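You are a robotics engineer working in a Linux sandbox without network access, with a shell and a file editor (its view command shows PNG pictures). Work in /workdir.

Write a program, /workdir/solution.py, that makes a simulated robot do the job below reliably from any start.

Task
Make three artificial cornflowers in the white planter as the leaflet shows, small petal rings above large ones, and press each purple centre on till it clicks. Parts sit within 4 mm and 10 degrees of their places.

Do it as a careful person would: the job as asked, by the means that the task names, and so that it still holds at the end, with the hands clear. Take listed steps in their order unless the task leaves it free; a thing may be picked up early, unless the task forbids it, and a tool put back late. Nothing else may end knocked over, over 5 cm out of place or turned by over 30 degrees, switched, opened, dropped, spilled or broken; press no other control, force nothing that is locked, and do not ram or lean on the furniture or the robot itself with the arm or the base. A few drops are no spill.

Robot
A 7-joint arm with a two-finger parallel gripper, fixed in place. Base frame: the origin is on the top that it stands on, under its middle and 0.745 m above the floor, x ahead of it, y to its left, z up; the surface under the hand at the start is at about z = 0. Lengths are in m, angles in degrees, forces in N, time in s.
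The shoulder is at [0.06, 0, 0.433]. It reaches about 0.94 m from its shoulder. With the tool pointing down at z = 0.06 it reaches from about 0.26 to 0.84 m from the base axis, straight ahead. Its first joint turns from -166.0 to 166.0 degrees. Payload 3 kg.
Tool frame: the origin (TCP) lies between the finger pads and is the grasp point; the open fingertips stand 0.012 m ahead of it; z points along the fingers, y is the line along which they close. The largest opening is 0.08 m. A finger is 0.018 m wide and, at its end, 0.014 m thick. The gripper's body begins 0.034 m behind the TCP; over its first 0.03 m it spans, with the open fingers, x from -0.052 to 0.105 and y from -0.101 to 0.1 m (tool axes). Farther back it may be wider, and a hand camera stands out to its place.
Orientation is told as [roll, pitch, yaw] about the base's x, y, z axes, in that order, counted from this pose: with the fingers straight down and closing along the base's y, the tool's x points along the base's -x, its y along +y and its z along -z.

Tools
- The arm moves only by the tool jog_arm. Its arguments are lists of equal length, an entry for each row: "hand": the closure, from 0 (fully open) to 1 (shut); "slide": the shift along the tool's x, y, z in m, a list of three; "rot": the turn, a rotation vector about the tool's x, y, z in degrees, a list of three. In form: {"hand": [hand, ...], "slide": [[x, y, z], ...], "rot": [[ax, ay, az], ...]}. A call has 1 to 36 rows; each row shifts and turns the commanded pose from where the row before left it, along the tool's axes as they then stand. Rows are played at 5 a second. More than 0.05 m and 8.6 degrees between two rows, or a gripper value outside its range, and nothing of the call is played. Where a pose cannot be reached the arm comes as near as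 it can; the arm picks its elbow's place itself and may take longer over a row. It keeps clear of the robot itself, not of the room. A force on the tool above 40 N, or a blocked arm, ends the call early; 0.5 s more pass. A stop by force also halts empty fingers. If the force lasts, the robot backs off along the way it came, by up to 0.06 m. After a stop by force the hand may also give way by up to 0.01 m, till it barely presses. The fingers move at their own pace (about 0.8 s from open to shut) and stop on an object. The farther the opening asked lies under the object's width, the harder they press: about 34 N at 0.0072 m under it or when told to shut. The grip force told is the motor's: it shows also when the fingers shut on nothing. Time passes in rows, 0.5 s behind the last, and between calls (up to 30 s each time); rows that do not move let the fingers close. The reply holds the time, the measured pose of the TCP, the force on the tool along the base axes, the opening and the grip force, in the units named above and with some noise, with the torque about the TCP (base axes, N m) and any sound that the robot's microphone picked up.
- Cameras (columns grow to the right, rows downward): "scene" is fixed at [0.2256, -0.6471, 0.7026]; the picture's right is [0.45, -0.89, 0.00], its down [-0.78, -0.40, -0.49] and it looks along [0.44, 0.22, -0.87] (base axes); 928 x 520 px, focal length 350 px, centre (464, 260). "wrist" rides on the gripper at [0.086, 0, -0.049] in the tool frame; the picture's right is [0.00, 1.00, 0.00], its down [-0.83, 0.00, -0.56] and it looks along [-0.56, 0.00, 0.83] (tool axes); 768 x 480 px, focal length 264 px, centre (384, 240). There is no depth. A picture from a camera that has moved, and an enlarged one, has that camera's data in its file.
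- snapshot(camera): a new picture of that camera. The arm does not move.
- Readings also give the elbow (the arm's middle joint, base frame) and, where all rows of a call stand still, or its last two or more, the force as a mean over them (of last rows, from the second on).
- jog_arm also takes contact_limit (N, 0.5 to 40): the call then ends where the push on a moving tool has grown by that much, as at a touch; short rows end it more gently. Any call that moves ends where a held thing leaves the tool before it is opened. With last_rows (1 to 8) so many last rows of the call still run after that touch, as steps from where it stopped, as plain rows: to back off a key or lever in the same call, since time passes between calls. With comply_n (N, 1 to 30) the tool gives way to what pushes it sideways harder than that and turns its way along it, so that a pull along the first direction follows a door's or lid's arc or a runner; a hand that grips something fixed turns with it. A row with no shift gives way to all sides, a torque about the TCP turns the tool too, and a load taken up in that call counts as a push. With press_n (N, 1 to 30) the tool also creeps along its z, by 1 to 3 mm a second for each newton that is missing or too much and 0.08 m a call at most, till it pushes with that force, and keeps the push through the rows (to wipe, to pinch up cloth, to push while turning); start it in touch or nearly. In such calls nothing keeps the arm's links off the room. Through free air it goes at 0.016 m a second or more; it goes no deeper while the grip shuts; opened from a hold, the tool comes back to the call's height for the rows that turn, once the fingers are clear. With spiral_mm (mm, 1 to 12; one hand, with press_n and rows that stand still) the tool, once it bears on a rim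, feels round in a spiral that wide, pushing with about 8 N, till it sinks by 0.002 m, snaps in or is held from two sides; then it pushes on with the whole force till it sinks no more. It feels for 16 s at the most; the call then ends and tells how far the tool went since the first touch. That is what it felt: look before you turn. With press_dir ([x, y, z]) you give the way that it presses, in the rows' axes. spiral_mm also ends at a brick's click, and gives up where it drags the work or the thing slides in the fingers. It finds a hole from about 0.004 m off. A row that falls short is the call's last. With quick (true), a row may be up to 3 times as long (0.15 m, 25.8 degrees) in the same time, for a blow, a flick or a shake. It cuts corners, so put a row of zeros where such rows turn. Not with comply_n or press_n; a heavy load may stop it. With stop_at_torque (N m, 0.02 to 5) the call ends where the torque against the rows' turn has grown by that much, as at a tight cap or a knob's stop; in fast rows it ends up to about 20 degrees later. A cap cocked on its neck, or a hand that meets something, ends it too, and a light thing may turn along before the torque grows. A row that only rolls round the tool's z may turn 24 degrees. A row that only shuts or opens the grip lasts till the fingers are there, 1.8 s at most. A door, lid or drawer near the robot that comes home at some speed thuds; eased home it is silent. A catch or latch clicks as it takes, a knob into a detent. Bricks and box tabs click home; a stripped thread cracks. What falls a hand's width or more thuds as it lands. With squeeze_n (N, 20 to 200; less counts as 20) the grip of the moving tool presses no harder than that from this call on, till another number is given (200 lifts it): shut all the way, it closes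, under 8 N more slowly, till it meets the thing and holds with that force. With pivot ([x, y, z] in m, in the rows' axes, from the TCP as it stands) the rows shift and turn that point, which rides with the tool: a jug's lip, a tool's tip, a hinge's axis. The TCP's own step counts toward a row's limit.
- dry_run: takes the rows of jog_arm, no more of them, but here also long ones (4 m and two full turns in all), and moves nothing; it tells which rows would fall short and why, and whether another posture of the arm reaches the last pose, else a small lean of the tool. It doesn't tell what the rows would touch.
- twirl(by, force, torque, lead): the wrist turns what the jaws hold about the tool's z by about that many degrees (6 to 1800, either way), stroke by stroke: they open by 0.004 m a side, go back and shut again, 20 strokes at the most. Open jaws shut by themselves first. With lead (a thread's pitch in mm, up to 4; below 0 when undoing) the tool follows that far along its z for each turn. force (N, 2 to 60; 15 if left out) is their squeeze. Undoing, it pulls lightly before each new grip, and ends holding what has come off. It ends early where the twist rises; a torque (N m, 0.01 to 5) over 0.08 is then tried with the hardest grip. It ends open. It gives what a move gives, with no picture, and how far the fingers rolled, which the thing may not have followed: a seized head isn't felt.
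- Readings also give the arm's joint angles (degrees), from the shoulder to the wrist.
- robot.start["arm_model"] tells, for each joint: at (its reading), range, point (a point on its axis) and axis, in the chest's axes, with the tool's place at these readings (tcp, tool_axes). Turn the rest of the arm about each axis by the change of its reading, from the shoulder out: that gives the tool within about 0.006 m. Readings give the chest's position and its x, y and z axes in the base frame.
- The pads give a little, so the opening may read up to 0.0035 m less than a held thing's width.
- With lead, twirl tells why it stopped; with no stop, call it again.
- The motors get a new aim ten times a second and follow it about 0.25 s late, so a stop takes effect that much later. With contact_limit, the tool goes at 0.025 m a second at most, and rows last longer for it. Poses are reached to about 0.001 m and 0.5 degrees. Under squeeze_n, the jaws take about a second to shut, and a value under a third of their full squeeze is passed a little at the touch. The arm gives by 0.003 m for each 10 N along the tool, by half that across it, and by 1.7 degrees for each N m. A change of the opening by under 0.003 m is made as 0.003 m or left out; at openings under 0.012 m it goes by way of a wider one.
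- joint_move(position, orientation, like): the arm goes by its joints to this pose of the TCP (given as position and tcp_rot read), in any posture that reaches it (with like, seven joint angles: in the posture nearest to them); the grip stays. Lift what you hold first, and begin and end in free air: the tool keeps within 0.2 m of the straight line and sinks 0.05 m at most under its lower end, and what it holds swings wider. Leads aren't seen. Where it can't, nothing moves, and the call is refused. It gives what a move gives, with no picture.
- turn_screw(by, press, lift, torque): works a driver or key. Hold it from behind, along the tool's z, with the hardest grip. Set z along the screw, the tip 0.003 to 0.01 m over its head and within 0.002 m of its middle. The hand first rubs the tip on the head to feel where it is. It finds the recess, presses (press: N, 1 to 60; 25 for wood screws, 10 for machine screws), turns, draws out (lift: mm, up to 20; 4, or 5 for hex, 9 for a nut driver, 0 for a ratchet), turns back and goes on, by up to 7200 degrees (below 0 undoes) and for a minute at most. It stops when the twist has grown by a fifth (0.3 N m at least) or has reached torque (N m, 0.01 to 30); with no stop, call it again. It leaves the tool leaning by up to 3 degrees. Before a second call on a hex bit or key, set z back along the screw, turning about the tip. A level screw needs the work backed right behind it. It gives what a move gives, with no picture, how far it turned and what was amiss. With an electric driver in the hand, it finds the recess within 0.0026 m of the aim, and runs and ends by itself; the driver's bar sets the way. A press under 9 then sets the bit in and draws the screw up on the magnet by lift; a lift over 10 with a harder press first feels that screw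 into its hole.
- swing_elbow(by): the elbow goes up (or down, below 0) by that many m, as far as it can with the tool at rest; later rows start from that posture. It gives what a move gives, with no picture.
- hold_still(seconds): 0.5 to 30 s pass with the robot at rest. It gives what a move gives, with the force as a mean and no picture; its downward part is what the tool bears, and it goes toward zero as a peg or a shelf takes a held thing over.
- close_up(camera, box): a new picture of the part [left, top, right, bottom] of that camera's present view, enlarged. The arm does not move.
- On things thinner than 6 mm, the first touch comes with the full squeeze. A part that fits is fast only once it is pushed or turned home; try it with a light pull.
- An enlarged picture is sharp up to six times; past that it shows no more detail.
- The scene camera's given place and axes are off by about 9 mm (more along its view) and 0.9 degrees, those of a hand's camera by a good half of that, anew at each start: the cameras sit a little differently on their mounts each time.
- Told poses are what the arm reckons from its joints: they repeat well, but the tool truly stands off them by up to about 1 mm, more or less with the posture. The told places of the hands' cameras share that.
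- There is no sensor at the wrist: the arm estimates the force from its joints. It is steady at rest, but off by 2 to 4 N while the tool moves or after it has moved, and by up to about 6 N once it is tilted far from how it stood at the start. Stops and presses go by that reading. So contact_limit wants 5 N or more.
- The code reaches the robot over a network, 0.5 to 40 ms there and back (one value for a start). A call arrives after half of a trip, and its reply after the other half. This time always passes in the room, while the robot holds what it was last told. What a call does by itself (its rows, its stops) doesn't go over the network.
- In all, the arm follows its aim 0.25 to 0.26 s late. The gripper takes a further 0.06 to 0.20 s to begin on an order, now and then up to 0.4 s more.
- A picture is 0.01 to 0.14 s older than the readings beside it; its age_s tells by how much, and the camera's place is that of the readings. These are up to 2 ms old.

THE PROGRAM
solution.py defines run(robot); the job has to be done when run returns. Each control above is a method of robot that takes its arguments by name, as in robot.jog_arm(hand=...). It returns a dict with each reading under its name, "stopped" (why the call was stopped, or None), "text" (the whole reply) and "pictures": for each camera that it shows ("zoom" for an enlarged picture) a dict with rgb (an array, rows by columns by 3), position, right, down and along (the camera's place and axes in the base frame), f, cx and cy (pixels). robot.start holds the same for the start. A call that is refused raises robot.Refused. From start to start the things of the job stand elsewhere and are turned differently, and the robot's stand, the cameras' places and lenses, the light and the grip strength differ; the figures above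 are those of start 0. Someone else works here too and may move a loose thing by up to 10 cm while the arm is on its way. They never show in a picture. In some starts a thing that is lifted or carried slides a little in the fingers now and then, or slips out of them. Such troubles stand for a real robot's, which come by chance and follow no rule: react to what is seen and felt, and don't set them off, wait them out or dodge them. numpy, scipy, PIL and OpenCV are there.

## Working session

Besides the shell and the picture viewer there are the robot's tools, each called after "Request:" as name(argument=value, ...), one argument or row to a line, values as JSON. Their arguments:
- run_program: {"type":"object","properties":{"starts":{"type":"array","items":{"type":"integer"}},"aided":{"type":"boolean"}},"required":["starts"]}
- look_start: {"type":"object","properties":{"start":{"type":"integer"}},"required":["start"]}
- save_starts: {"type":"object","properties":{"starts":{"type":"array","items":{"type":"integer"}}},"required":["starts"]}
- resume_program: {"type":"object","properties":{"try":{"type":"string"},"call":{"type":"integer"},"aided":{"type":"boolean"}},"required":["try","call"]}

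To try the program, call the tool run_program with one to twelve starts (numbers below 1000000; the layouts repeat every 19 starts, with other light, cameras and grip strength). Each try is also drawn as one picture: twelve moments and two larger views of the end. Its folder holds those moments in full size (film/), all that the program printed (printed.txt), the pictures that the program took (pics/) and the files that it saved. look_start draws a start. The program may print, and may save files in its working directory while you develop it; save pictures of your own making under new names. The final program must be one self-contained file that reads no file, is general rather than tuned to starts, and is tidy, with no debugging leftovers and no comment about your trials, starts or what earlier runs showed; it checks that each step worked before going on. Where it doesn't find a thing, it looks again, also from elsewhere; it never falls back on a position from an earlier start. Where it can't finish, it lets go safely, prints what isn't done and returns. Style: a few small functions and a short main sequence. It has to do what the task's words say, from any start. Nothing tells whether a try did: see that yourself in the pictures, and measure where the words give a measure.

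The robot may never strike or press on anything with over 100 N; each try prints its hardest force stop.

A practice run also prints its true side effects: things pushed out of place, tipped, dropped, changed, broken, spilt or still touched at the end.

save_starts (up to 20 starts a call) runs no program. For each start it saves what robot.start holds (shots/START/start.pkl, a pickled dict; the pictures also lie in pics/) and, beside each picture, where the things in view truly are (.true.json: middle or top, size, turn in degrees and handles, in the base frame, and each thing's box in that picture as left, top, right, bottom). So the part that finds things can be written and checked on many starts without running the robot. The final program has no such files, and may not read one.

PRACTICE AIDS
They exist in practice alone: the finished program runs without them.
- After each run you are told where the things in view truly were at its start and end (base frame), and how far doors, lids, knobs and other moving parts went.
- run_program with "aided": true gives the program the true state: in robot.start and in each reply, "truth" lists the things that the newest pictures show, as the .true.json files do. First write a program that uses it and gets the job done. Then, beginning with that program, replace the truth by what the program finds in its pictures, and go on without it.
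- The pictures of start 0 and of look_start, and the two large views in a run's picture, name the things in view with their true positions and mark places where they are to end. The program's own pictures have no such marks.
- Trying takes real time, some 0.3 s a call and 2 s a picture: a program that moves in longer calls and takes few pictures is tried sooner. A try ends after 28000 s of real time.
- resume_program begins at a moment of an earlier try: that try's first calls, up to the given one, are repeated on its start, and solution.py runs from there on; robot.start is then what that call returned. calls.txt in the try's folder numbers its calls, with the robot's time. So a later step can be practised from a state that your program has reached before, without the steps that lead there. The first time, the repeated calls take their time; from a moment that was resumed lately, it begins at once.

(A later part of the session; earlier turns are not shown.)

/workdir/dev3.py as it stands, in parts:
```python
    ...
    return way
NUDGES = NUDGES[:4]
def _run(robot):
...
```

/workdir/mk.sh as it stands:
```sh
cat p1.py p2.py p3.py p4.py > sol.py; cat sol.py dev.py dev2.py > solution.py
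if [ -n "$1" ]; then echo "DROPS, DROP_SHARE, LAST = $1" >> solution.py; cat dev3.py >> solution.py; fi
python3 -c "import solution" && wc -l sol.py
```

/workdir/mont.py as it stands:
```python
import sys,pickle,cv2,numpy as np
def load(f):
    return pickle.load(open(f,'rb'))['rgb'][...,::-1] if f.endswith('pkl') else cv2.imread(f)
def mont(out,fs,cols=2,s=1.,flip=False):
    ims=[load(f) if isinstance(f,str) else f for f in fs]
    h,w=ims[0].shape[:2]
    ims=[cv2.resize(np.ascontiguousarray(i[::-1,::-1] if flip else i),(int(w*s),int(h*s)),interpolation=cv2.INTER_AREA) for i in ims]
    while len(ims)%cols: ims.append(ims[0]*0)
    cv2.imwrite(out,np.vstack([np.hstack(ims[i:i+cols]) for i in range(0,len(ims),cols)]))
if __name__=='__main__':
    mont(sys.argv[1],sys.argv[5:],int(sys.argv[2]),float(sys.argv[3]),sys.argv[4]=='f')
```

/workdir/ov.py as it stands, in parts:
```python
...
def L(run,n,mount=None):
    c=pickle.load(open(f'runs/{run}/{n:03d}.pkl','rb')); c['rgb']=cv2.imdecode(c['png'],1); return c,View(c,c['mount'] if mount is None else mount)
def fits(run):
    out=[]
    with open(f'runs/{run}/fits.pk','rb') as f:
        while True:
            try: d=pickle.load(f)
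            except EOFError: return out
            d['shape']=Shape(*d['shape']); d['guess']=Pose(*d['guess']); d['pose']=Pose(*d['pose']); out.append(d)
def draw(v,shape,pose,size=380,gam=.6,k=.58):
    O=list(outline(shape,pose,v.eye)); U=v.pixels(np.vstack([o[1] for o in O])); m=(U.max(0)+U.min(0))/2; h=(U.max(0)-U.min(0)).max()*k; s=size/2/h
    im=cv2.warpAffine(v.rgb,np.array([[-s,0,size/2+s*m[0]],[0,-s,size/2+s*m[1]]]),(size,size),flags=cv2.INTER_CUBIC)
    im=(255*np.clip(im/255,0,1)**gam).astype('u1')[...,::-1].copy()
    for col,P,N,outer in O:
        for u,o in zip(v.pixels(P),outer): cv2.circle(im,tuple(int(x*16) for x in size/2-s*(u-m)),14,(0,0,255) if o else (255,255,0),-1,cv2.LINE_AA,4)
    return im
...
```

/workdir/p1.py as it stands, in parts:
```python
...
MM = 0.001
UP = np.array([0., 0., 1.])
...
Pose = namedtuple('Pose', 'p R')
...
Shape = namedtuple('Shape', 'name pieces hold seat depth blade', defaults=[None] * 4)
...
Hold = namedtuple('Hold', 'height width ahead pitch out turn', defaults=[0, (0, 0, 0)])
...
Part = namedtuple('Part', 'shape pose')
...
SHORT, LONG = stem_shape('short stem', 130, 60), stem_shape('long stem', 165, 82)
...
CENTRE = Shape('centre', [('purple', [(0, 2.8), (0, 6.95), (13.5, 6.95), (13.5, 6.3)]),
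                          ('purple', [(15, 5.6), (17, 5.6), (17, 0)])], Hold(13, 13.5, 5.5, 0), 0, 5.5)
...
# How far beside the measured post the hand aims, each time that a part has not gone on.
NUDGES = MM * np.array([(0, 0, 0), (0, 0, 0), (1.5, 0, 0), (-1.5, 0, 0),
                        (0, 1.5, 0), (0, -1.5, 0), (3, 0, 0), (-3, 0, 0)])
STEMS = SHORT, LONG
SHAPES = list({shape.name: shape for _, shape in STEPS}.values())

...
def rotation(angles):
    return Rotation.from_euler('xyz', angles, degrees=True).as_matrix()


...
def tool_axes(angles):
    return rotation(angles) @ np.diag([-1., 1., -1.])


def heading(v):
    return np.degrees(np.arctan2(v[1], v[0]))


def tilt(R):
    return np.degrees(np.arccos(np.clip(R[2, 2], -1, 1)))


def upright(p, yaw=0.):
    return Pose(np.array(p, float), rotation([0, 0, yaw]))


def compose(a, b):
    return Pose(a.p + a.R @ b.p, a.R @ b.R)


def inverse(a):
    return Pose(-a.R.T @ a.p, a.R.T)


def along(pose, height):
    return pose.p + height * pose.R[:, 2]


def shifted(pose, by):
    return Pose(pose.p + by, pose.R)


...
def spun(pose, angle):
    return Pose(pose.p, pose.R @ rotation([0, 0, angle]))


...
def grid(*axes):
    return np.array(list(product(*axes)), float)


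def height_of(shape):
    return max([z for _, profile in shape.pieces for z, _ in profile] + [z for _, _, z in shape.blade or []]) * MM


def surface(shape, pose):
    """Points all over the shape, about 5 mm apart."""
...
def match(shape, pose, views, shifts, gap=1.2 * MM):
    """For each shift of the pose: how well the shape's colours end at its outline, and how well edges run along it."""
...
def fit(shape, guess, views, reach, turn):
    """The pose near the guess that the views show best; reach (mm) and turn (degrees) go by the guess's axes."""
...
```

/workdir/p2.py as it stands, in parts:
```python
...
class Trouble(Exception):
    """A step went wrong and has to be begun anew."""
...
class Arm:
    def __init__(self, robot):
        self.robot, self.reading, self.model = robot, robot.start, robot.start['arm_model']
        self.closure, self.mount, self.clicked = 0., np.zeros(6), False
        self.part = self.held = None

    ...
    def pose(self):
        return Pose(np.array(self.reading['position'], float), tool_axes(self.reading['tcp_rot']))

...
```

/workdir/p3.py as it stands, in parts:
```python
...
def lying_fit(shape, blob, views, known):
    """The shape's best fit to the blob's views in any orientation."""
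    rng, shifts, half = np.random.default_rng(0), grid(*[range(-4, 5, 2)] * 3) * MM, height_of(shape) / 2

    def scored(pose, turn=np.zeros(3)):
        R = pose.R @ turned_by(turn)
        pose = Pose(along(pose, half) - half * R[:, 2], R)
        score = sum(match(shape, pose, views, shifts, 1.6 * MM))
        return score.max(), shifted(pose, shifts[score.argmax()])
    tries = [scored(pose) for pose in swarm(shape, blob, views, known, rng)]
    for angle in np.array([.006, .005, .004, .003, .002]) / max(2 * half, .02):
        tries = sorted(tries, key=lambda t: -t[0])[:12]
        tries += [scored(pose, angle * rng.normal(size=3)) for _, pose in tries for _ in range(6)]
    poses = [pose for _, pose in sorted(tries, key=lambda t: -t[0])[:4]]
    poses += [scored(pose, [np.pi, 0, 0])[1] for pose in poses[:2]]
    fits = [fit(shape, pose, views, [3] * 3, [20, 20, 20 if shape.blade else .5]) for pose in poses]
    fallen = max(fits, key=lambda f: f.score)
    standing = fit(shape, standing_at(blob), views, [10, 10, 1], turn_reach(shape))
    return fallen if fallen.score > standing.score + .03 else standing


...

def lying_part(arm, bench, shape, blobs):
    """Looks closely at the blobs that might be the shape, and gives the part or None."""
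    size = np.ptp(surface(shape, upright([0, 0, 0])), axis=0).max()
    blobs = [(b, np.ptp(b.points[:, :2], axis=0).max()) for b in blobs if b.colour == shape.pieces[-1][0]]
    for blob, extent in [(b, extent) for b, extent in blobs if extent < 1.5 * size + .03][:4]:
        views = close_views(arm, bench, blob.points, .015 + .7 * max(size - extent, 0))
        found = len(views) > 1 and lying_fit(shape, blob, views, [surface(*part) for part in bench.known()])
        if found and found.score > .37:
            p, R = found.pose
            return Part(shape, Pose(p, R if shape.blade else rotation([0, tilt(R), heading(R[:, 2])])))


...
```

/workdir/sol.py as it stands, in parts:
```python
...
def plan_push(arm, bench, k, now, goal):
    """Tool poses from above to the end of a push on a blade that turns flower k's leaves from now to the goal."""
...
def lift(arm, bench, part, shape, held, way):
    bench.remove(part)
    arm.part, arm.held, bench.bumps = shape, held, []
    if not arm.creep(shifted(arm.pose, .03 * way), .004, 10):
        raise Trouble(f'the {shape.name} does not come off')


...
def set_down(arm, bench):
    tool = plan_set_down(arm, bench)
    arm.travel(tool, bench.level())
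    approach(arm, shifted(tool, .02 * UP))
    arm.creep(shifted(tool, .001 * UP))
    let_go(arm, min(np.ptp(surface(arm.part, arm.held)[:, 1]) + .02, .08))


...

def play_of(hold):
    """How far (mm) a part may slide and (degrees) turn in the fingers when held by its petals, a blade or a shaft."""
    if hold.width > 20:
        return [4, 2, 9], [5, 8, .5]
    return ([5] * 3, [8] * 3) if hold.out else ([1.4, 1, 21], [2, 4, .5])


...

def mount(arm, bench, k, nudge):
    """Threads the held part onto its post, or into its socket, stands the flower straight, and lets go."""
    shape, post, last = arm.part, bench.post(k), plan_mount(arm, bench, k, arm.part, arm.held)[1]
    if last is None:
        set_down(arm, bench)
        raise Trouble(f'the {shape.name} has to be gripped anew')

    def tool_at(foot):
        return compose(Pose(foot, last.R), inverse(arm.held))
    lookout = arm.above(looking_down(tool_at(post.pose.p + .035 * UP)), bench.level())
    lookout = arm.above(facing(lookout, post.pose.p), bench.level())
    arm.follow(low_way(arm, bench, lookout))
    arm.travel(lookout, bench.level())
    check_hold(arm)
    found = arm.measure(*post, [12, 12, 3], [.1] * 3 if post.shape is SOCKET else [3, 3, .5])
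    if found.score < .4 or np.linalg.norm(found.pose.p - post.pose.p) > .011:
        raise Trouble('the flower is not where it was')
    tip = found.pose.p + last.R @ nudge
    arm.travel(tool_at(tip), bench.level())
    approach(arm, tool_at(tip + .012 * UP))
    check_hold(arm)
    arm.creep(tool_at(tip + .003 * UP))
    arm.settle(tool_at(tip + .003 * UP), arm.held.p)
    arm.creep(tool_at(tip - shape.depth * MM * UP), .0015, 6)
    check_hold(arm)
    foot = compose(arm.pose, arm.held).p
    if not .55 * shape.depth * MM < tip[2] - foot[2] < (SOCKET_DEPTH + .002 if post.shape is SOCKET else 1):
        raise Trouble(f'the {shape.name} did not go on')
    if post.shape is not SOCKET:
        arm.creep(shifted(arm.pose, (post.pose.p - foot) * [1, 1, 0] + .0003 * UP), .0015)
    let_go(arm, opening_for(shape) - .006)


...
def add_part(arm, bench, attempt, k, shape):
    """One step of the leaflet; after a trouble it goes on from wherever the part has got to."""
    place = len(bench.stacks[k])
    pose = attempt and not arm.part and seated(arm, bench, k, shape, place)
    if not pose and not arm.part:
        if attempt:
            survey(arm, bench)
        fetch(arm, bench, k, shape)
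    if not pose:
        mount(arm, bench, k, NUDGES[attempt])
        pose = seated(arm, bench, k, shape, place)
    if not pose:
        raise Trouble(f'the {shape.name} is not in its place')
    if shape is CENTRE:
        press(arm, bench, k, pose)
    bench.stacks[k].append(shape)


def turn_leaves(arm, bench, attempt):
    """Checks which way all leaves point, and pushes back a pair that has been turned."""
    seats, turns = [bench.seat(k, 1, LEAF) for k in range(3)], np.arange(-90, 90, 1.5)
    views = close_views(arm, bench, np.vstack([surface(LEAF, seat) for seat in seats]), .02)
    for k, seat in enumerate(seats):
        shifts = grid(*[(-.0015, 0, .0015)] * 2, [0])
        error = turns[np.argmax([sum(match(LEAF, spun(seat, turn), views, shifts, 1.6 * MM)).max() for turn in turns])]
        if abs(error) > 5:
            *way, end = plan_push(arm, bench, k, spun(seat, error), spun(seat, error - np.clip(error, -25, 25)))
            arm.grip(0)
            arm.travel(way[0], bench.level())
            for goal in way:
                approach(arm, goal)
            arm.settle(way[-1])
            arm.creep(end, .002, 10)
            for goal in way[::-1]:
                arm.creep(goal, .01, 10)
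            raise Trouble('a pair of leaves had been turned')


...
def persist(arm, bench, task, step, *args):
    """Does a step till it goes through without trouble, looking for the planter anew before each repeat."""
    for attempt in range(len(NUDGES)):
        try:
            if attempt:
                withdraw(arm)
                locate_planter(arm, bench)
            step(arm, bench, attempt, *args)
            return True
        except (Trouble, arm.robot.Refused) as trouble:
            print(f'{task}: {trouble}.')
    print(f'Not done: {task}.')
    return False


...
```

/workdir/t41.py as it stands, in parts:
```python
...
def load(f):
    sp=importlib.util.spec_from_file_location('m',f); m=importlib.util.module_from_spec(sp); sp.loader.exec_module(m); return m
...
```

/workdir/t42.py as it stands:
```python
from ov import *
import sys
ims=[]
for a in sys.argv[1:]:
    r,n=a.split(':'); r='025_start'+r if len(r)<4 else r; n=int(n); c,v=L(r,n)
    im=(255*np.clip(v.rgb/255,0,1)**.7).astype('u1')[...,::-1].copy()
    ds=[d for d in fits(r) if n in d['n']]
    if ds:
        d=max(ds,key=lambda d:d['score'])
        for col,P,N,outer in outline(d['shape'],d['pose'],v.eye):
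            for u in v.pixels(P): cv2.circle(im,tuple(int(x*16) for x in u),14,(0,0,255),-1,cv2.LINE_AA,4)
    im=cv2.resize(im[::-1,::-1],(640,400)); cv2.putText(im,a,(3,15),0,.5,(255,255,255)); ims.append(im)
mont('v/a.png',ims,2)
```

View /workdir/v/a.png

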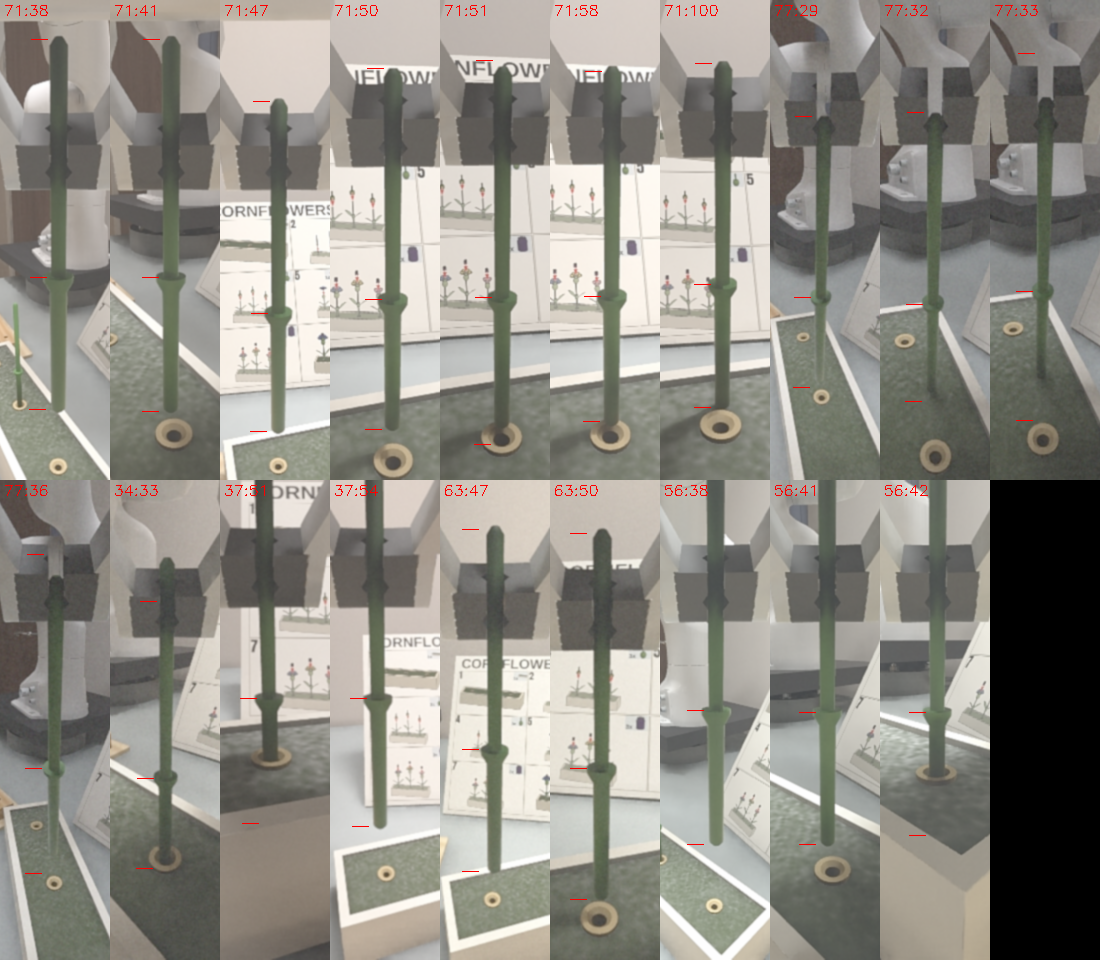

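```bash
cd /workdir && grep -v "^  planter" runs/025_start75/printed.txt | awk '/^== 1 centre/{f=1} f' | sed -e 's/j=\[[^]]*\]//' -e 's/ true \[\]//' | cut -c1-140 | head -36; python3 - <<'EOF'
from ov import *
print([ (d['n'][0],d['n'][-1]) for d in [pickle.load(f) for f in [open('runs/025_start75/lying.pk','rb')] for _ in range(2)]])
EOF
```

```text
== 1 centre t=1146.5
  fit centre [168, 169] at [ 0.6865 -0.4518  0.008 ] d=[ 0.1 -1.1  0.1] tilt=0.5 s=0.59 c=0.46
  got 1s t=1179.4 p=[0.6862, -0.4517, 0.0565] r=[-0.6, -0.1, 2.6]  w=0.0132 
   ! t=1182.3 p=[0.6223, -0.4184, 0.0688] r=[-0.7, -0.3, 3.2]  w=0.0 ['stopped in row 9: the held thing left the tool']
Adding the centre to flower 2: the centre slipped out of the fingers.
  fit centre [172, 173] at [ 0.4101 -0.3075  0.208 ] d=[ 0.1 -3.1 -6.2] tilt=0.7 s=0.32 c=0.00
  survey 8s 2 missing [] []
  fit centre [192, 193] at [ 0.7414 -0.4052  0.0058] d=[ 1.   2.3 -1.4] tilt=1.2 s=0.38 c=0.30
  lying 13s centre 54 [194, 195, 196, 197, 198, 199] mid=[ 0.7382 -0.4082  0.0167] tilt=133 s=0.46
  fit centre [200, 201] at [ 0.7436 -0.4077  0.0209] d=[-0.6  0.1  1.6] tilt=132.7 s=0.42 c=0.42
Adding the centre to flower 2: the centre does not come off.
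  fit centre [204] at [ 0.4142 -0.3471  0.2624] d=[-0.1  0.1 -4.1] tilt=73.2 s=0.45 c=0.33
  fit pin [205, 206] at [ 0.4095 -0.3042  0.2217] d=[-0.2  0.2 -0.7] tilt=0.3 s=0.65 c=0.26
  fit centre [207] at [ 0.4096 -0.3066  0.2327] d=[-0.  -0.1 -0.6] tilt=0.4 s=0.42 c=0.27
   ! t=1366.6 p=[0.4104, -0.3138, 0.2294] r=[-179.2, 66.8, 96.1]  w=0.013 ['stopped in row 6: F']
  fit centre [208] at [ 0.4094 -0.305   0.2198] d=[-0.1  0.   1.7] tilt=0.1 s=0.40 c=0.29
  put 1s t=1372.7 p=[0.4132, -0.3366, 0.2211] r=[-179.4, 66.9, 95.9]  w=0.025 
  fit centre [209, 210] at [ 0.3995 -0.2975  0.2077] d=[-9.6  7.8 -6.5] tilt=1.1 s=0.41 c=0.36
Adding the centre to flower 2: the centre is not in its place.
  fit centre [213, 214] at [ 0.4    -0.2996  0.2102] d=[-9.3  5.6 -4. ] tilt=1.6 s=0.37 c=0.32
  lying 7s centre 17 [233, 234, 235] mid=[ 0.7633 -0.4583  0.0124] tilt=179 s=0.60
  survey 22s 2 missing [] [('centre', [0.763, -0.458, 0.021])]
  fit centre [236, 237] at [ 0.7639 -0.4587  0.0089] d=[-4.4  1.1  1. ] tilt=0.7 s=0.68 c=0.71
  got 3s t=1496.8 p=[0.7611, -0.4567, 0.0563] r=[-0.2, 28.7, 142.0]  w=0.0132 
  fit centre [238] at [ 0.426  -0.3185  0.258 ] d=[ 0.5 -0.6  0.5] tilt=0.8 s=0.51 c=0.47
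  fit pin [239, 240] at [ 0.4072 -0.2992  0.2227] d=[-2.6  5.2  0.3] tilt=0.2 s=0.43 c=0.21
  fit centre [241] at [ 0.4059 -0.2991  0.2333] d=[ 0.4 -0.2 -1.3] tilt=0.9 s=0.53 c=0.46
   ! t=1520.4 p=[0.4089, -0.2989, 0.2377] r=[-0.3, 29.3, -39.8]  w=0.0132 ['stopped in row 5: F']
  fit centre [242] at [ 0.4066 -0.2977  0.2204] d=[-0.   0.3  0.1] tilt=0.6 s=0.50 c=0.43
Adding the centre to flower 2: the centre did not go on.
  fit centre [245] at [ 0.4267 -0.3197  0.2565] d=[ 0.6 -0.4 -0.4] tilt=1.1 s=0.55 c=0.46
  fit pin [246, 247] at [ 0.4027 -0.3061  0.2227] d=[-7.  -1.7  0.4] tilt=0.1 s=0.45 c=0.22
  fit centre [248] at [ 0.4038 -0.3053  0.2333] d=[ 0.2  0.  -1.1] tilt=0.4 s=0.54 c=0.49
   ! t=1553.5 p=[0.4069, -0.3057, 0.2404] r=[0.8, 29.7, -39.5]  w=0.0132 ['stopped in row 4: F']
  fit centre [249] at [ 0.4047 -0.3048  0.2232] d=[0.2 0.1 0.1] tilt=0.3 s=0.48 c=0.37
Adding the centre to flower 2: the centre did not go on.
[(194, 199), (233, 235)]
```

```bash
cd /workdir && cat > t46.py <<'EOF'
from ov import *
import sys
ims=[]
for a in sys.argv[1:]:
    r,n=a.split(':'); r='025_start'+r if len(r)<4 else r; c,v=L(r,int(n))
    im=cv2.resize((255*np.clip(v.rgb/255,0,1)**.7).astype('u1')[::-1,::-1,::-1],(320,200),interpolation=cv2.INTER_AREA).copy(); cv2.putText(im,n,(3,15),0,.5,(0,0,255)); ims.append(im)
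mont('v/a.png',ims,4)
EOF
python3 t46.py 75:192 75:193 75:194 75:196 75:198 75:200 75:204 75:208 75:209 75:210 75:233 75:239
```

```text
(no output)
```

View /workdir/v/a.png

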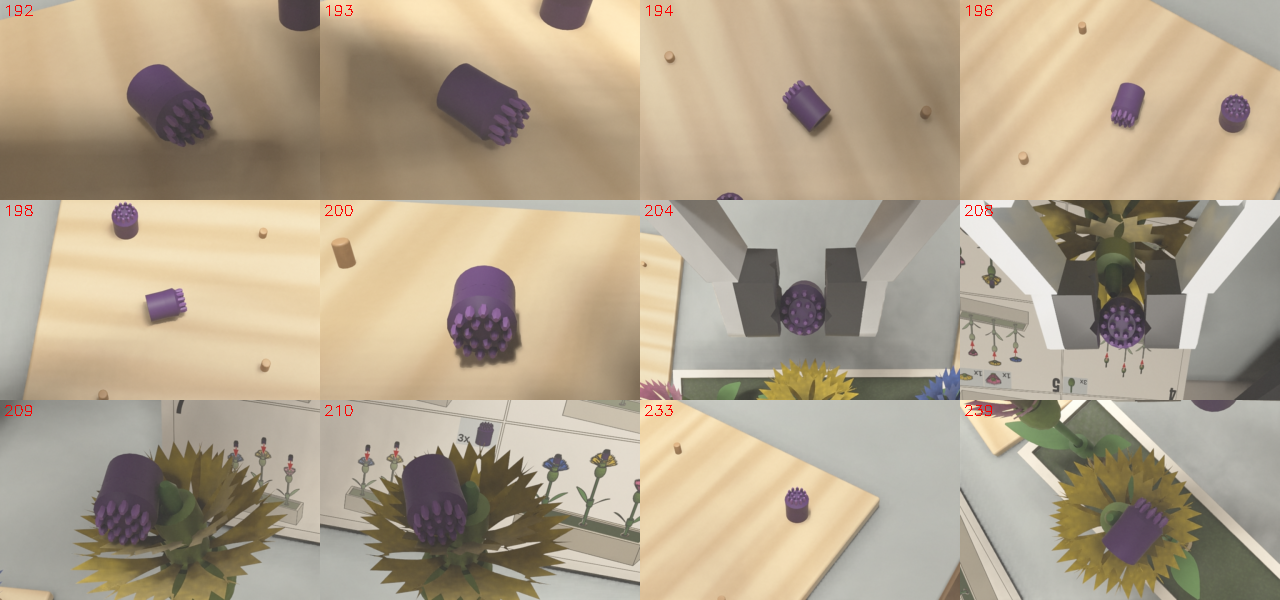

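```bash
cd /workdir && cat > t47.py <<'EOF'
from ov import *
import sys,time,sol
S={s.name:s for s in SHAPES}
def all_lying(name):
    for f in sorted(glob.glob('runs/*/lying.pk')):
        with open(f,'rb') as g:
            while True:
                try: d=pickle.load(g)
                except EOFError: break
                if d['shape']==name: yield f.split('/')[1],d
if __name__=='__main__':
    print([(r[1:],d['n'][0]) for r,d in all_lying('centre')])
    r='025_start75'; V=[L(r,n)[1] for n in range(194,200)]; out=[]
    for yaw in range(0,360,15):
        R=rotation([0,90,yaw]); f=fit(CENTRE,Pose(np.array([.738,-.408,.015])-.0085*R[:,2],R),V,[3,3,3],[10,10,.5])
        out.append((round(f.score,2),round(f.colour,2),yaw,round(tilt(f.pose.R)),round(heading(f.pose.R[:,2])),along(f.pose,.0085).round(4),f.pose))
    out.sort(key=lambda o:-o[0]); [print(o[:-1]) for o in out[:8]]
    mont('v/a.png',[draw(v,CENTRE,out[0][-1],200,k=.8) for v in V]+[draw(v,CENTRE,[o for o in out if abs((o[4]-out[0][4])%360-180)<40][0][-1],200,k=.8) for v in V],6)
EOF
python3 t47.py
```

```text
[('25_start75', 194), ('25_start75', 233), ('25_start76', 286)]
(np.float64(0.56), np.float32(0.72), 180, 84, -168, array([ 0.7389, -0.4075,  0.0142]))
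(np.float64(0.56), np.float32(0.74), 195, 83, -167, array([ 0.7389, -0.4075,  0.0144]))
(np.float64(0.53), np.float32(0.71), 210, 84, -164, array([ 0.739 , -0.4076,  0.0143]))
(np.float64(0.4), np.float32(0.37), 105, 82, 104, array([ 0.7408, -0.406 ,  0.0172]))
(np.float64(0.39), np.float32(0.43), 0, 91, 11, array([ 0.7417, -0.407 ,  0.0143]))
(np.float64(0.38), np.float32(0.43), 15, 91, 14, array([ 0.7417, -0.4069,  0.0137]))
(np.float64(0.38), np.float32(0.34), 90, 83, 97, array([ 0.7411, -0.4064,  0.0167]))
(np.float64(0.37), np.float32(0.31), 285, 98, -76, array([ 0.7407, -0.4088,  0.012 ]))
```

View /workdir/v/a.png

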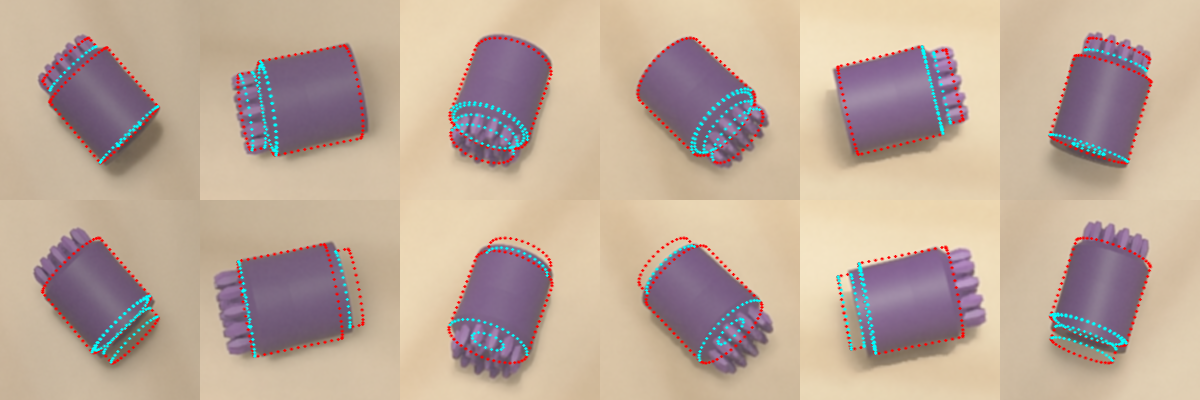

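```bash
cd /workdir && grep -h "lying.* centre" runs/*/printed.txt | sed -e 's/\[[0-9, ]*\] mid/mid/' | cut -c1-170 | tail; grep -l "lying.* centre" runs/*/printed.txt; grep -h "DEV drop" runs/*/printed.txt | wc -l
```

```text
  lying 13s centre 54 mid=[ 0.7382 -0.4082  0.0167] tilt=133 s=0.46 true []
  lying 7s centre 17 mid=[ 0.7633 -0.4583  0.0124] tilt=179 s=0.60 true []
  lying 14s centre 54 mid=[ 0.6291 -0.4367  0.0162] tilt=0 s=0.59 true []
runs/025_start75/printed.txt
runs/025_start76/printed.txt
26
```

```bash
cd /workdir && grep -v "^  planter" runs/025_start76/printed.txt | awk '/survey 32s/{f=1} f' | sed -e 's/j=\[[^]]*\]//' -e 's/ true \[\]//' | cut -c1-140 | head -12; grep -H "^  push" runs/02[0-4]*/printed.txt runs/01*/printed.txt | cut -c6-60 | sed 's/\/printed.txt//' | head -12; cat dev4.py | head -20; python3 t46.py 76:168 76:169 76:170 76:171 76:172 76:173 76:174 76:175 2>&1 | tail -1; grep -n "fit cup\|fit stem tip" runs/025_start76/printed.txt | sed -n '16,24p' | cut -c1-40
```

```text
  survey 32s 9 missing [] [('cup', [0.235, -0.418, 0.018])]
  fit cup [159, 160] at [ 0.2354 -0.4178  0.0179] d=[ 0.1 -0.1 -0.7] tilt=92.1 s=0.90 c=0.88
  got 1s t=893.2 p=[0.2083, -0.4451, 0.0482] r=[-0.2, -0.2, 45.3]  w=0.0045 
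  fit cup [161] at [ 0.5671 -0.338   0.255 ] d=[  0.3   0.1 -11.5] tilt=52.4 s=0.41 c=0.35
  fit stem tip [162, 163] at [ 0.4993 -0.3598  0.1499] d=[ 0.9  0.6 -0.1] tilt=0.6 s=0.59 c=0.10
  fit cup [164] at [ 0.5004 -0.3596  0.16  ] d=[-0.1  0.  -1.7] tilt=0.1 s=0.33 c=0.22
   ! t=922.1 p=[0.5046, -0.3586, 0.1898] r=[173.8, 87.3, -167.5]  w=0.004 ['stopped in row 11: F']
  fit cup [165] at [ 0.5009 -0.3596  0.1382] d=[-0.2 -0.2 -1.2] tilt=0.3 s=0.32 c=0.21
   ! t=925.4 p=[0.501, -0.3599, 0.1898] r=[173.2, 87.3, -168.1]  w=0.0169 ['heard: thud']
  put 2s t=927.9 p=[0.5245, -0.3518, 0.1887] r=[173.0, 87.3, -168.4]  w=0.0169 
  fit cup [166, 167] at [ 0.4926 -0.3551  0.1361] d=[-7.6  2.2 -0.9] tilt=0.3 s=0.12 c=0.06
Adding the cup to flower 3: the cup is not in its place.
017_start23:  push 0 10 -> 25 [ 0.359 -0.31
017_start23:  push 1 -1 -> -15 [ 0.389 -0.3
017_start23:  push 1 -1 -> -15 [ 0.389 -0.3
017_start23:  push 1 -1 -> -15 [ 0.389 -0.3
017_start23:  push 1 -1 -> -15 [ 0.389 -0.3
017_start23:  push 1 -1 -> -15 [ 0.389 -0.3
017_start23:  push 1 -1 -> -15 [ 0.389 -0.3
017_start23:  push 1 -1 -> -15 [ 0.389 -0.3
017_start26:  push 1 -32 -> -15 [ 0.455 -0.
017_start26:  push 2 52 -> 35 [ 0.507 -0.36
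017_start26:  push 2 52 -> 35 [ 0.507 -0.36
017_start26:  push 2 52 -> 35 [ 0.507 -0.36
_plan_hold = plan_hold
def plan_hold(arm, bench, k, shape, pose, held):
    seed = int(abs(arm.robot.start['pictures']['wrist']['rgb'].sum()))
    if shape.blade: pose = spun(pose, [-16, 14, 0][(seed + k) % 3])
    return _plan_hold(arm, bench, k, shape, pose, held)
73:  fit cup [101] at [ 0.4159 -0.3198  
74:  fit cup [102] at [ 0.4154 -0.3198  
76:  fit cup [103, 104] at [ 0.4162 -0.3
78:  fit cup [105, 106] at [ 0.0579 -0.4
83:  fit cup [109, 110] at [ 0.506  -0.3
85:  fit cup [129, 130] at [ 0.1859 -0.4
90:  fit cup [133, 134] at [ 0.506  -0.3
93:  fit cup [159, 160] at [ 0.2354 -0.4
95:  fit cup [161] at [ 0.5671 -0.338   
```

```bash
cd /workdir && python3 t42.py 76:161 76:164 76:165 76:166; grep -H -E "^  push|Not done" runs/01[8-9]*/printed.txt runs/02[0-4]*/printed.txt | grep -v "Adding" | cut -c6-48 | sed 's/\/printed.txt//' | head -12
```

```text
(no output)
```

View /workdir/v/a.png

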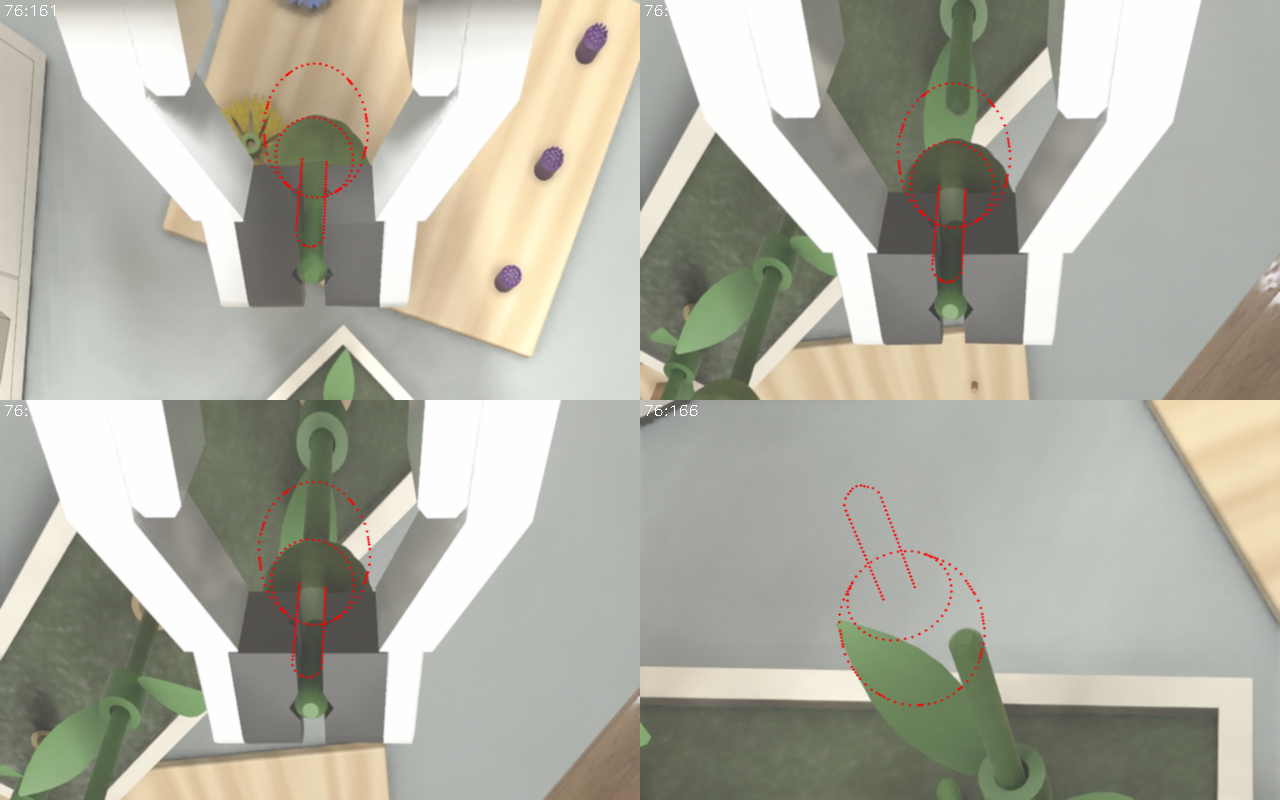

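```bash
cd /workdir && cp p1.py p2.py p3.py p4.py bak/ && cat > ed2.py <<'EOF'
def sub(f,a,b):
    s=open(f).read(); assert s.count(a)==1,(f,a,s.count(a)); open(f,'w').write(s.replace(a,b))
f='p4.py'
s=open(f).read(); a=s.index('def play_of(hold):'); b=s.index('def mount(arm')
s=s[:a]+'''def marks_of(shape):
    """Weighted shapes that tell where a part is: of a stem, its collar and both ends, with no rod beyond them."""
    if not is_stem(shape):
        return [(1, shape)]
    profile, length = shape.pieces[0][1], height_of(shape) / MM
    marks = [(.25, profile[:3] + [(6, 2.6)]), (.5, profile[3:7]), (.25, [(length - 6, 2.6)] + profile[-3:]),
             (-.17, [(-7, 2.6), (-1, 2.6)]), (-.17, [(length + 1, 2.6), (length + 7, 2.6)])]
    return [(weight, Shape('mark', [('green', mark)])) for weight, mark in marks]


def moved_in_hand(shape, tool, held, view, free):
    """The pose that the view shows best if the part has slid in the fingers and, if it hangs free, swung."""
    if is_stem(shape):
        slides, swings = grid([0], [0], np.arange(-36, 25, .5)), np.arange(-14, 14.1, .4)
    else:
        slides, swings = grid(np.arange(-6, 7, 1.5), [0], np.arange(-15, 13, 1.5)), np.arange(-40, 41, 4)
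    found = []
    for swing in swings if free else [0]:
        pose = compose(Pose(tool.p, tool.R @ rotation([0, swing, 0])), held)
        shifts = slides * MM @ pose.R.T
        score = sum(weight * sum(match(mark, pose, [view], shifts, .8 * MM)) for weight, mark in marks_of(shape))
        score -= .1 * abs(swing) / swings.max() + 2 * np.linalg.norm(shifts, axis=1)
        found.append((score.max(), shifted(pose, shifts[score.argmax()])))
    return max(found, key=lambda f: f[0])[1]


def check_hold(arm, free=True):
    """Measures where the part sits in the fingers now."""
    arm.wait()
    shape, guess = arm.part, compose(arm.pose, arm.held)
    view = arm.look(surface(shape, guess), .018)
    turn = [5, 8, .5] if shape.hold.width > 20 else [8, 8, 8] if shape.hold.out else [2, 4, .5]
    guesses = guess, moved_in_hand(shape, arm.pose, arm.held, view, free)
    stayed, moved = (fit(shape, pose, [view], [1.6, 1.2, 1.6], turn) for pose in guesses)
    found = moved if is_stem(shape) or moved.score > stayed.score + .07 else stayed
    if found.score > .3:
        arm.held = compose(inverse(arm.pose), found.pose)


'''+s[b:]
open(f,'w').write(s)
sub(f,'''def mount(arm, bench, k, nudge):''','''def mount(arm, bench, k):''')
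sub(f,'''    if last is None:
        set_down(arm, bench)
''','''    if last is None or arm.misses >= (2 if is_stem(shape) else len(NUDGES)):
        set_down(arm, bench)
''')
sub(f,'''last.R @ nudge''','''last.R @ NUDGES[arm.misses]''')
sub(f,'''.0015, 6)
    check_hold(arm)
''','''.0015, 6)
    check_hold(arm, free=False)
''')
sub(f,'''        raise Trouble(f'the {shape.name} did not go on')
''','''        arm.misses += 1
        raise Trouble(f'the {shape.name} did not go on')
''')
sub(f,'''    arm.part, arm.held, bench.bumps = shape, held, []
''','''    arm.part, arm.held, arm.misses, bench.bumps = shape, held, 0, []
''')
sub(f,'mount(arm, bench, k, NUDGES[attempt])','mount(arm, bench, k)')
sub(f,'for attempt in range(len(NUDGES)):','for attempt in range(ATTEMPTS):')
sub(f,'''            *way, end = plan_push(arm, bench, k, spun(seat, error), spun(seat, error - np.clip(error, -25, 25)))
''','''            push = np.clip(error + 3 * np.sign(error), -28, 28)
            *way, end = plan_push(arm, bench, k, spun(seat, error), spun(seat, error - push))
''')
sub('p2.py','''        self.closure, self.mount, self.clicked = 0., np.zeros(6), False
''','''        self.closure, self.mount, self.clicked, self.misses = 0., np.zeros(6), False, 0
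''')
f='p1.py'
sub(f,'''NUDGES = MM * np.array([(0, 0, 0), (0, 0, 0), (1.5, 0, 0), (-1.5, 0, 0),
                        (0, 1.5, 0), (0, -1.5, 0), (3, 0, 0), (-3, 0, 0)])
STEMS = SHORT, LONG
''','''NUDGES = MM * np.array([(0, 0, 0), (0, 0, 0), (1.5, 0, 0), (-1.5, 0, 0)])
ATTEMPTS = 10
''')
sub(f,'''def height_of(shape):
''','''def is_stem(shape):
    return shape.name in (SHORT.name, LONG.name)


def height_of(shape):
''')
import re
for f in ('p3.py','p4.py'):
    s=open(f).read(); s=re.sub(r'((?:part\.)?shape) in STEMS',r'is_stem(\1)',s); open(f,'w').write(s)
f='p3.py'
sub(f,'''    for angle in np.array([.006''','''    level = upright(along(max(tries, key=lambda t: t[0])[1], half) - half * UP)
    for lean, way in np.radians(grid([45, 90, 135, 180], range(0, 360, 15))):
        tries.append(scored(level, lean * np.array([np.cos(way), np.sin(way), 0])))
    for angle in np.array([.006''')
sub(f,'''        if found and found.score > .37:
''','''        if found and found.score > .37 and not overlaps(Part(shape, found.pose), bench.parts):
''')
sub(f,'''def lying_part(arm''','''def overlaps(part, others):
    middle = surface(*part).mean(0)
    return any(other.shape is part.shape and np.linalg.norm(surface(*other).mean(0) - middle) < .008 for other in others)


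def lying_part(arm''')
EOF
python3 ed2.py && sed -i 's/^NUDGES = NUDGES\[:4\]/ATTEMPTS = 5/' dev3.py && bash mk.sh && grep -n STEMS sol.py; awk 'length>120{print FILENAME":"FNR": "$0}' p?.py
cat > t48.py <<'EOF'
# hold check, old against new, on saved pictures
from ov import *
import sys,time
class A:
    def wait(s): pass
    def look(s,*a): return s.v
import sol
for r in sys.argv[1:]:
    F=[d for d in fits(r) if len(d['n'])==1 and d['shape'].hold is not None]; seq=0; out=[]; last=0; t0=time.time()
    for a,b in zip(F[::2],F[1::2]):
        n=a['n'][0]; free=n!=last+1; last=n
        c,v=L(r,n); arm=A(); arm.v=v; arm.pose=Pose(np.array(c['p']),tool_axes(c['e'])); arm.part=a['shape']._replace(hold=Hold(*a['shape'].hold)); arm.held=compose(inverse(arm.pose),a['guess'])
        old=b if b['score']>a['score']+.05 else a; sc=[]; f0=sol.fit
        def f1(*x): y=f0(*x); sc.append(round(float(y.score),2)); return y
        sol.fit=f1; check_hold(arm,free); sol.fit=f0
        new=compose(arm.pose,arm.held); d=old['pose'].R.T@(new.p-old['pose'].p)*1000; ang=np.degrees(np.arccos(min(1,new.R[:,2]@old['pose'].R[:,2])))
        if np.linalg.norm(d)>1.2 or ang>3: out.append(f"{arm.part.name[:7]}#{n}{'' if free else 'i'} {d.round(1).tolist()} {ang:.0f}deg {old['score']:.2f}>{sc}")
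    print(r[4:],len(F)//2,f'{time.time()-t0:.0f}s','; '.join(out),flush=True)
EOF
(python3 t48.py 025_start71 025_start76 025_start66 > v/o1.txt 2>&1 & python3 t48.py 025_start77 024_start63 025_start68 025_start72 > v/o2.txt 2>&1; wait); cat v/o1.txt v/o2.txt
```

```text
1345 sol.py
p3.py:243:     return any(other.shape is part.shape and np.linalg.norm(surface(*other).mean(0) - middle) < .008 for other in others)
start71 30 13s short s#47 [4.3, -0.0, 0.0] 2deg 0.69>[0.47, 0.74]; short s#50 [5.6, -0.1, -0.1] 3deg 0.70>[0.69, 0.73]; short s#54 [7.7, -0.3, -1.3] 4deg 0.69>[0.69, 0.72]; short s#57 [7.6, -0.2, -0.9] 4deg 0.71>[0.71, 0.71]; short s#61 [9.2, -0.3, -1.1] 5deg 0.69>[0.7, 0.74]; short s#64 [8.9, -0.2, -1.0] 4deg 0.71>[0.72, 0.72]; short s#68 [10.4, -0.2, -1.0] 5deg 0.71>[0.71, 0.73]; short s#71 [11.0, -0.1, -0.7] 6deg 0.72>[0.73, 0.73]; short s#75 [11.6, -0.3, -0.9] 6deg 0.71>[0.7, 0.73]; short s#78 [10.9, -0.2, -1.2] 5deg 0.71>[0.71, 0.7]; short s#82 [14.6, -0.3, -1.0] 7deg 0.66>[0.67, 0.72]; short s#85 [13.9, -0.2, -1.1] 7deg 0.71>[0.7, 0.71]; short s#89 [14.5, -0.3, -1.1] 7deg 0.67>[0.67, 0.71]; short s#92 [14.6, -0.1, -1.0] 7deg 0.70>[0.7, 0.69]; short s#96 [16.2, -0.3, -1.0] 8deg 0.67>[0.67, 0.72]; short s#99 [17.0, -0.3, -1.0] 9deg 0.68>[0.68, 0.69]
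start76 54 14s cup#161 [-5.3, -0.5, 12.4] 8deg 0.41>[0.4, 0.48]
start66 51 14s centre#164 [3.3, -0.2, -2.7] 5deg 0.41>[0.4, 0.48]
start77 24 11s long st#29 [20.2, 0.7, -5.8] 7deg 0.43>[0.39, 0.55]; long st#32 [32.8, 0.7, -7.5] 12deg 0.45>[0.45, 0.67]; long st#33i [-0.6, -0.0, -4.4] 0deg 0.41>[0.4, 0.38]; long st#36 [28.5, -0.6, -3.6] 10deg 0.40>[0.4, 0.54]; long st#39 [27.1, 0.4, -4.5] 10deg 0.45>[0.45, 0.64]; long st#40i [2.5, -0.1, 5.0] 2deg 0.39>[0.39, 0.43]; long st#43 [32.1, -0.6, -7.4] 12deg 0.43>[0.36, 0.56]; long st#46 [28.3, 0.5, -6.3] 11deg 0.43>[0.43, 0.61]; long st#47i [0.7, 0.1, -9.6] 1deg 0.40>[0.4, 0.4]; long st#50 [29.5, 0.2, -7.1] 10deg 0.42>[0.43, 0.6]; long st#53 [29.8, 0.4, -7.0] 11deg 0.44>[0.45, 0.61]; long st#54i [3.0, 0.2, -8.0] 2deg 0.42>[0.41, 0.39]; long st#57 [37.8, 0.6, -6.6] 14deg 0.42>[0.42, 0.59]; long st#60 [38.8, 0.4, -7.0] 14deg 0.42>[0.42, 0.61]; long st#61i [-2.1, 0.4, -11.2] 1deg 0.40>[0.4, 0.36]; long st#64 [30.8, 0.1, -7.5] 11deg 0.39>[0.4, 0.57]; long st#67 [29.0, 0.2, -7.4] 10deg 0.49>[0.4, 0.62]; long st#68i [1.7, 1.2, -9.2] 1deg 0.43>[0.44, 0.4]; long st#71 [32.7, 0.3, -5.6] 12deg 0.40>[0.4, 0.59]; long st#74 [41.1, 0.5, -9.5] 15deg 0.45>[0.46, 0.68]; long st#75i [-2.4, -0.1, -0.7] 2deg 0.45>[0.44, 0.45]; long st#78 [29.4, 0.3, -6.6] 10deg 0.40>[0.4, 0.56]; long st#81 [27.4, 0.5, -6.8] 10deg 0.45>[0.45, 0.6]; long st#82i [0.6, 0.1, -7.9] 0deg 0.43>[0.45, 0.39]
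start63 51 14s leaf pa#56 [0.4, -0.0, -0.1] 3deg 0.48>[0.5, 0.48]; centre#197 [15.5, -0.2, -11.0] 32deg 0.43>[0.41, 0.49]
start68 51 14s short s#50 [1.4, 0.2, -1.1] 1deg 0.71>[0.71, 0.68]; short s#51i [-0.8, 0.1, -1.4] 1deg 0.48>[0.48, 0.47]
start72 54 15s centre#171 [5.3, 0.2, -4.6] 20deg 0.39>[0.38, 0.46]
```

```bash
cd /workdir && ls && wc -l p1.py p2.py p3.py p4.py sol.py solution.py && cat mk.sh
```

```text
a.txt
b.txt
bak
base.py
bench26.pk
cal.pk
cal.py
dev.py
dev2.py
dev3.py
dev4.py
ed1.py
ed2.py
hold.py
kin.py
leaflet.py
lib.py
main1.py
main2.py
meas.py
mk.sh
mont.py
ov.py
p1.py
p2.py
p3.py
p4.py
pics
pr.sh
runs
shots
slides.py
sol.py
solution.py
start0
t1.py
t10.py
t11.py
t12.py
t13.py
t14.py
t15.py
t16.py
t17.py
t18.py
t19.py
t2.py
t20.py
t21.py
t22.py
t23.py
t24.py
t25.py
t26.py
t27.py
t28.py
t29.py
t3.py
t30.py
t31.py
t32.py
t33.py
t34.py
t35.py
t36.py
t37.py
t38.py
t39.py
t4.py
t40.py
t41.py
t42.py
t43.py
t44.py
t45.py
t46.py
t47.py
t48.py
t5.py
t6.py
t7.py
t8.py
t9.py
tl.py
tr.sh
v
v_all.txt
   317 p1.py
   200 p2.py
   270 p3.py
   558 p4.py
  1345 sol.py
  1422 solution.py
  4112 total
cat p1.py p2.py p3.py p4.py > sol.py; cat sol.py dev.py dev2.py > solution.py
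if [ -n "$1" ]; then echo "DROPS, DROP_SHARE, LAST = $1" >> solution.py; cat dev3.py >> solution.py; fi
python3 -c "import solution" && wc -l sol.py
```

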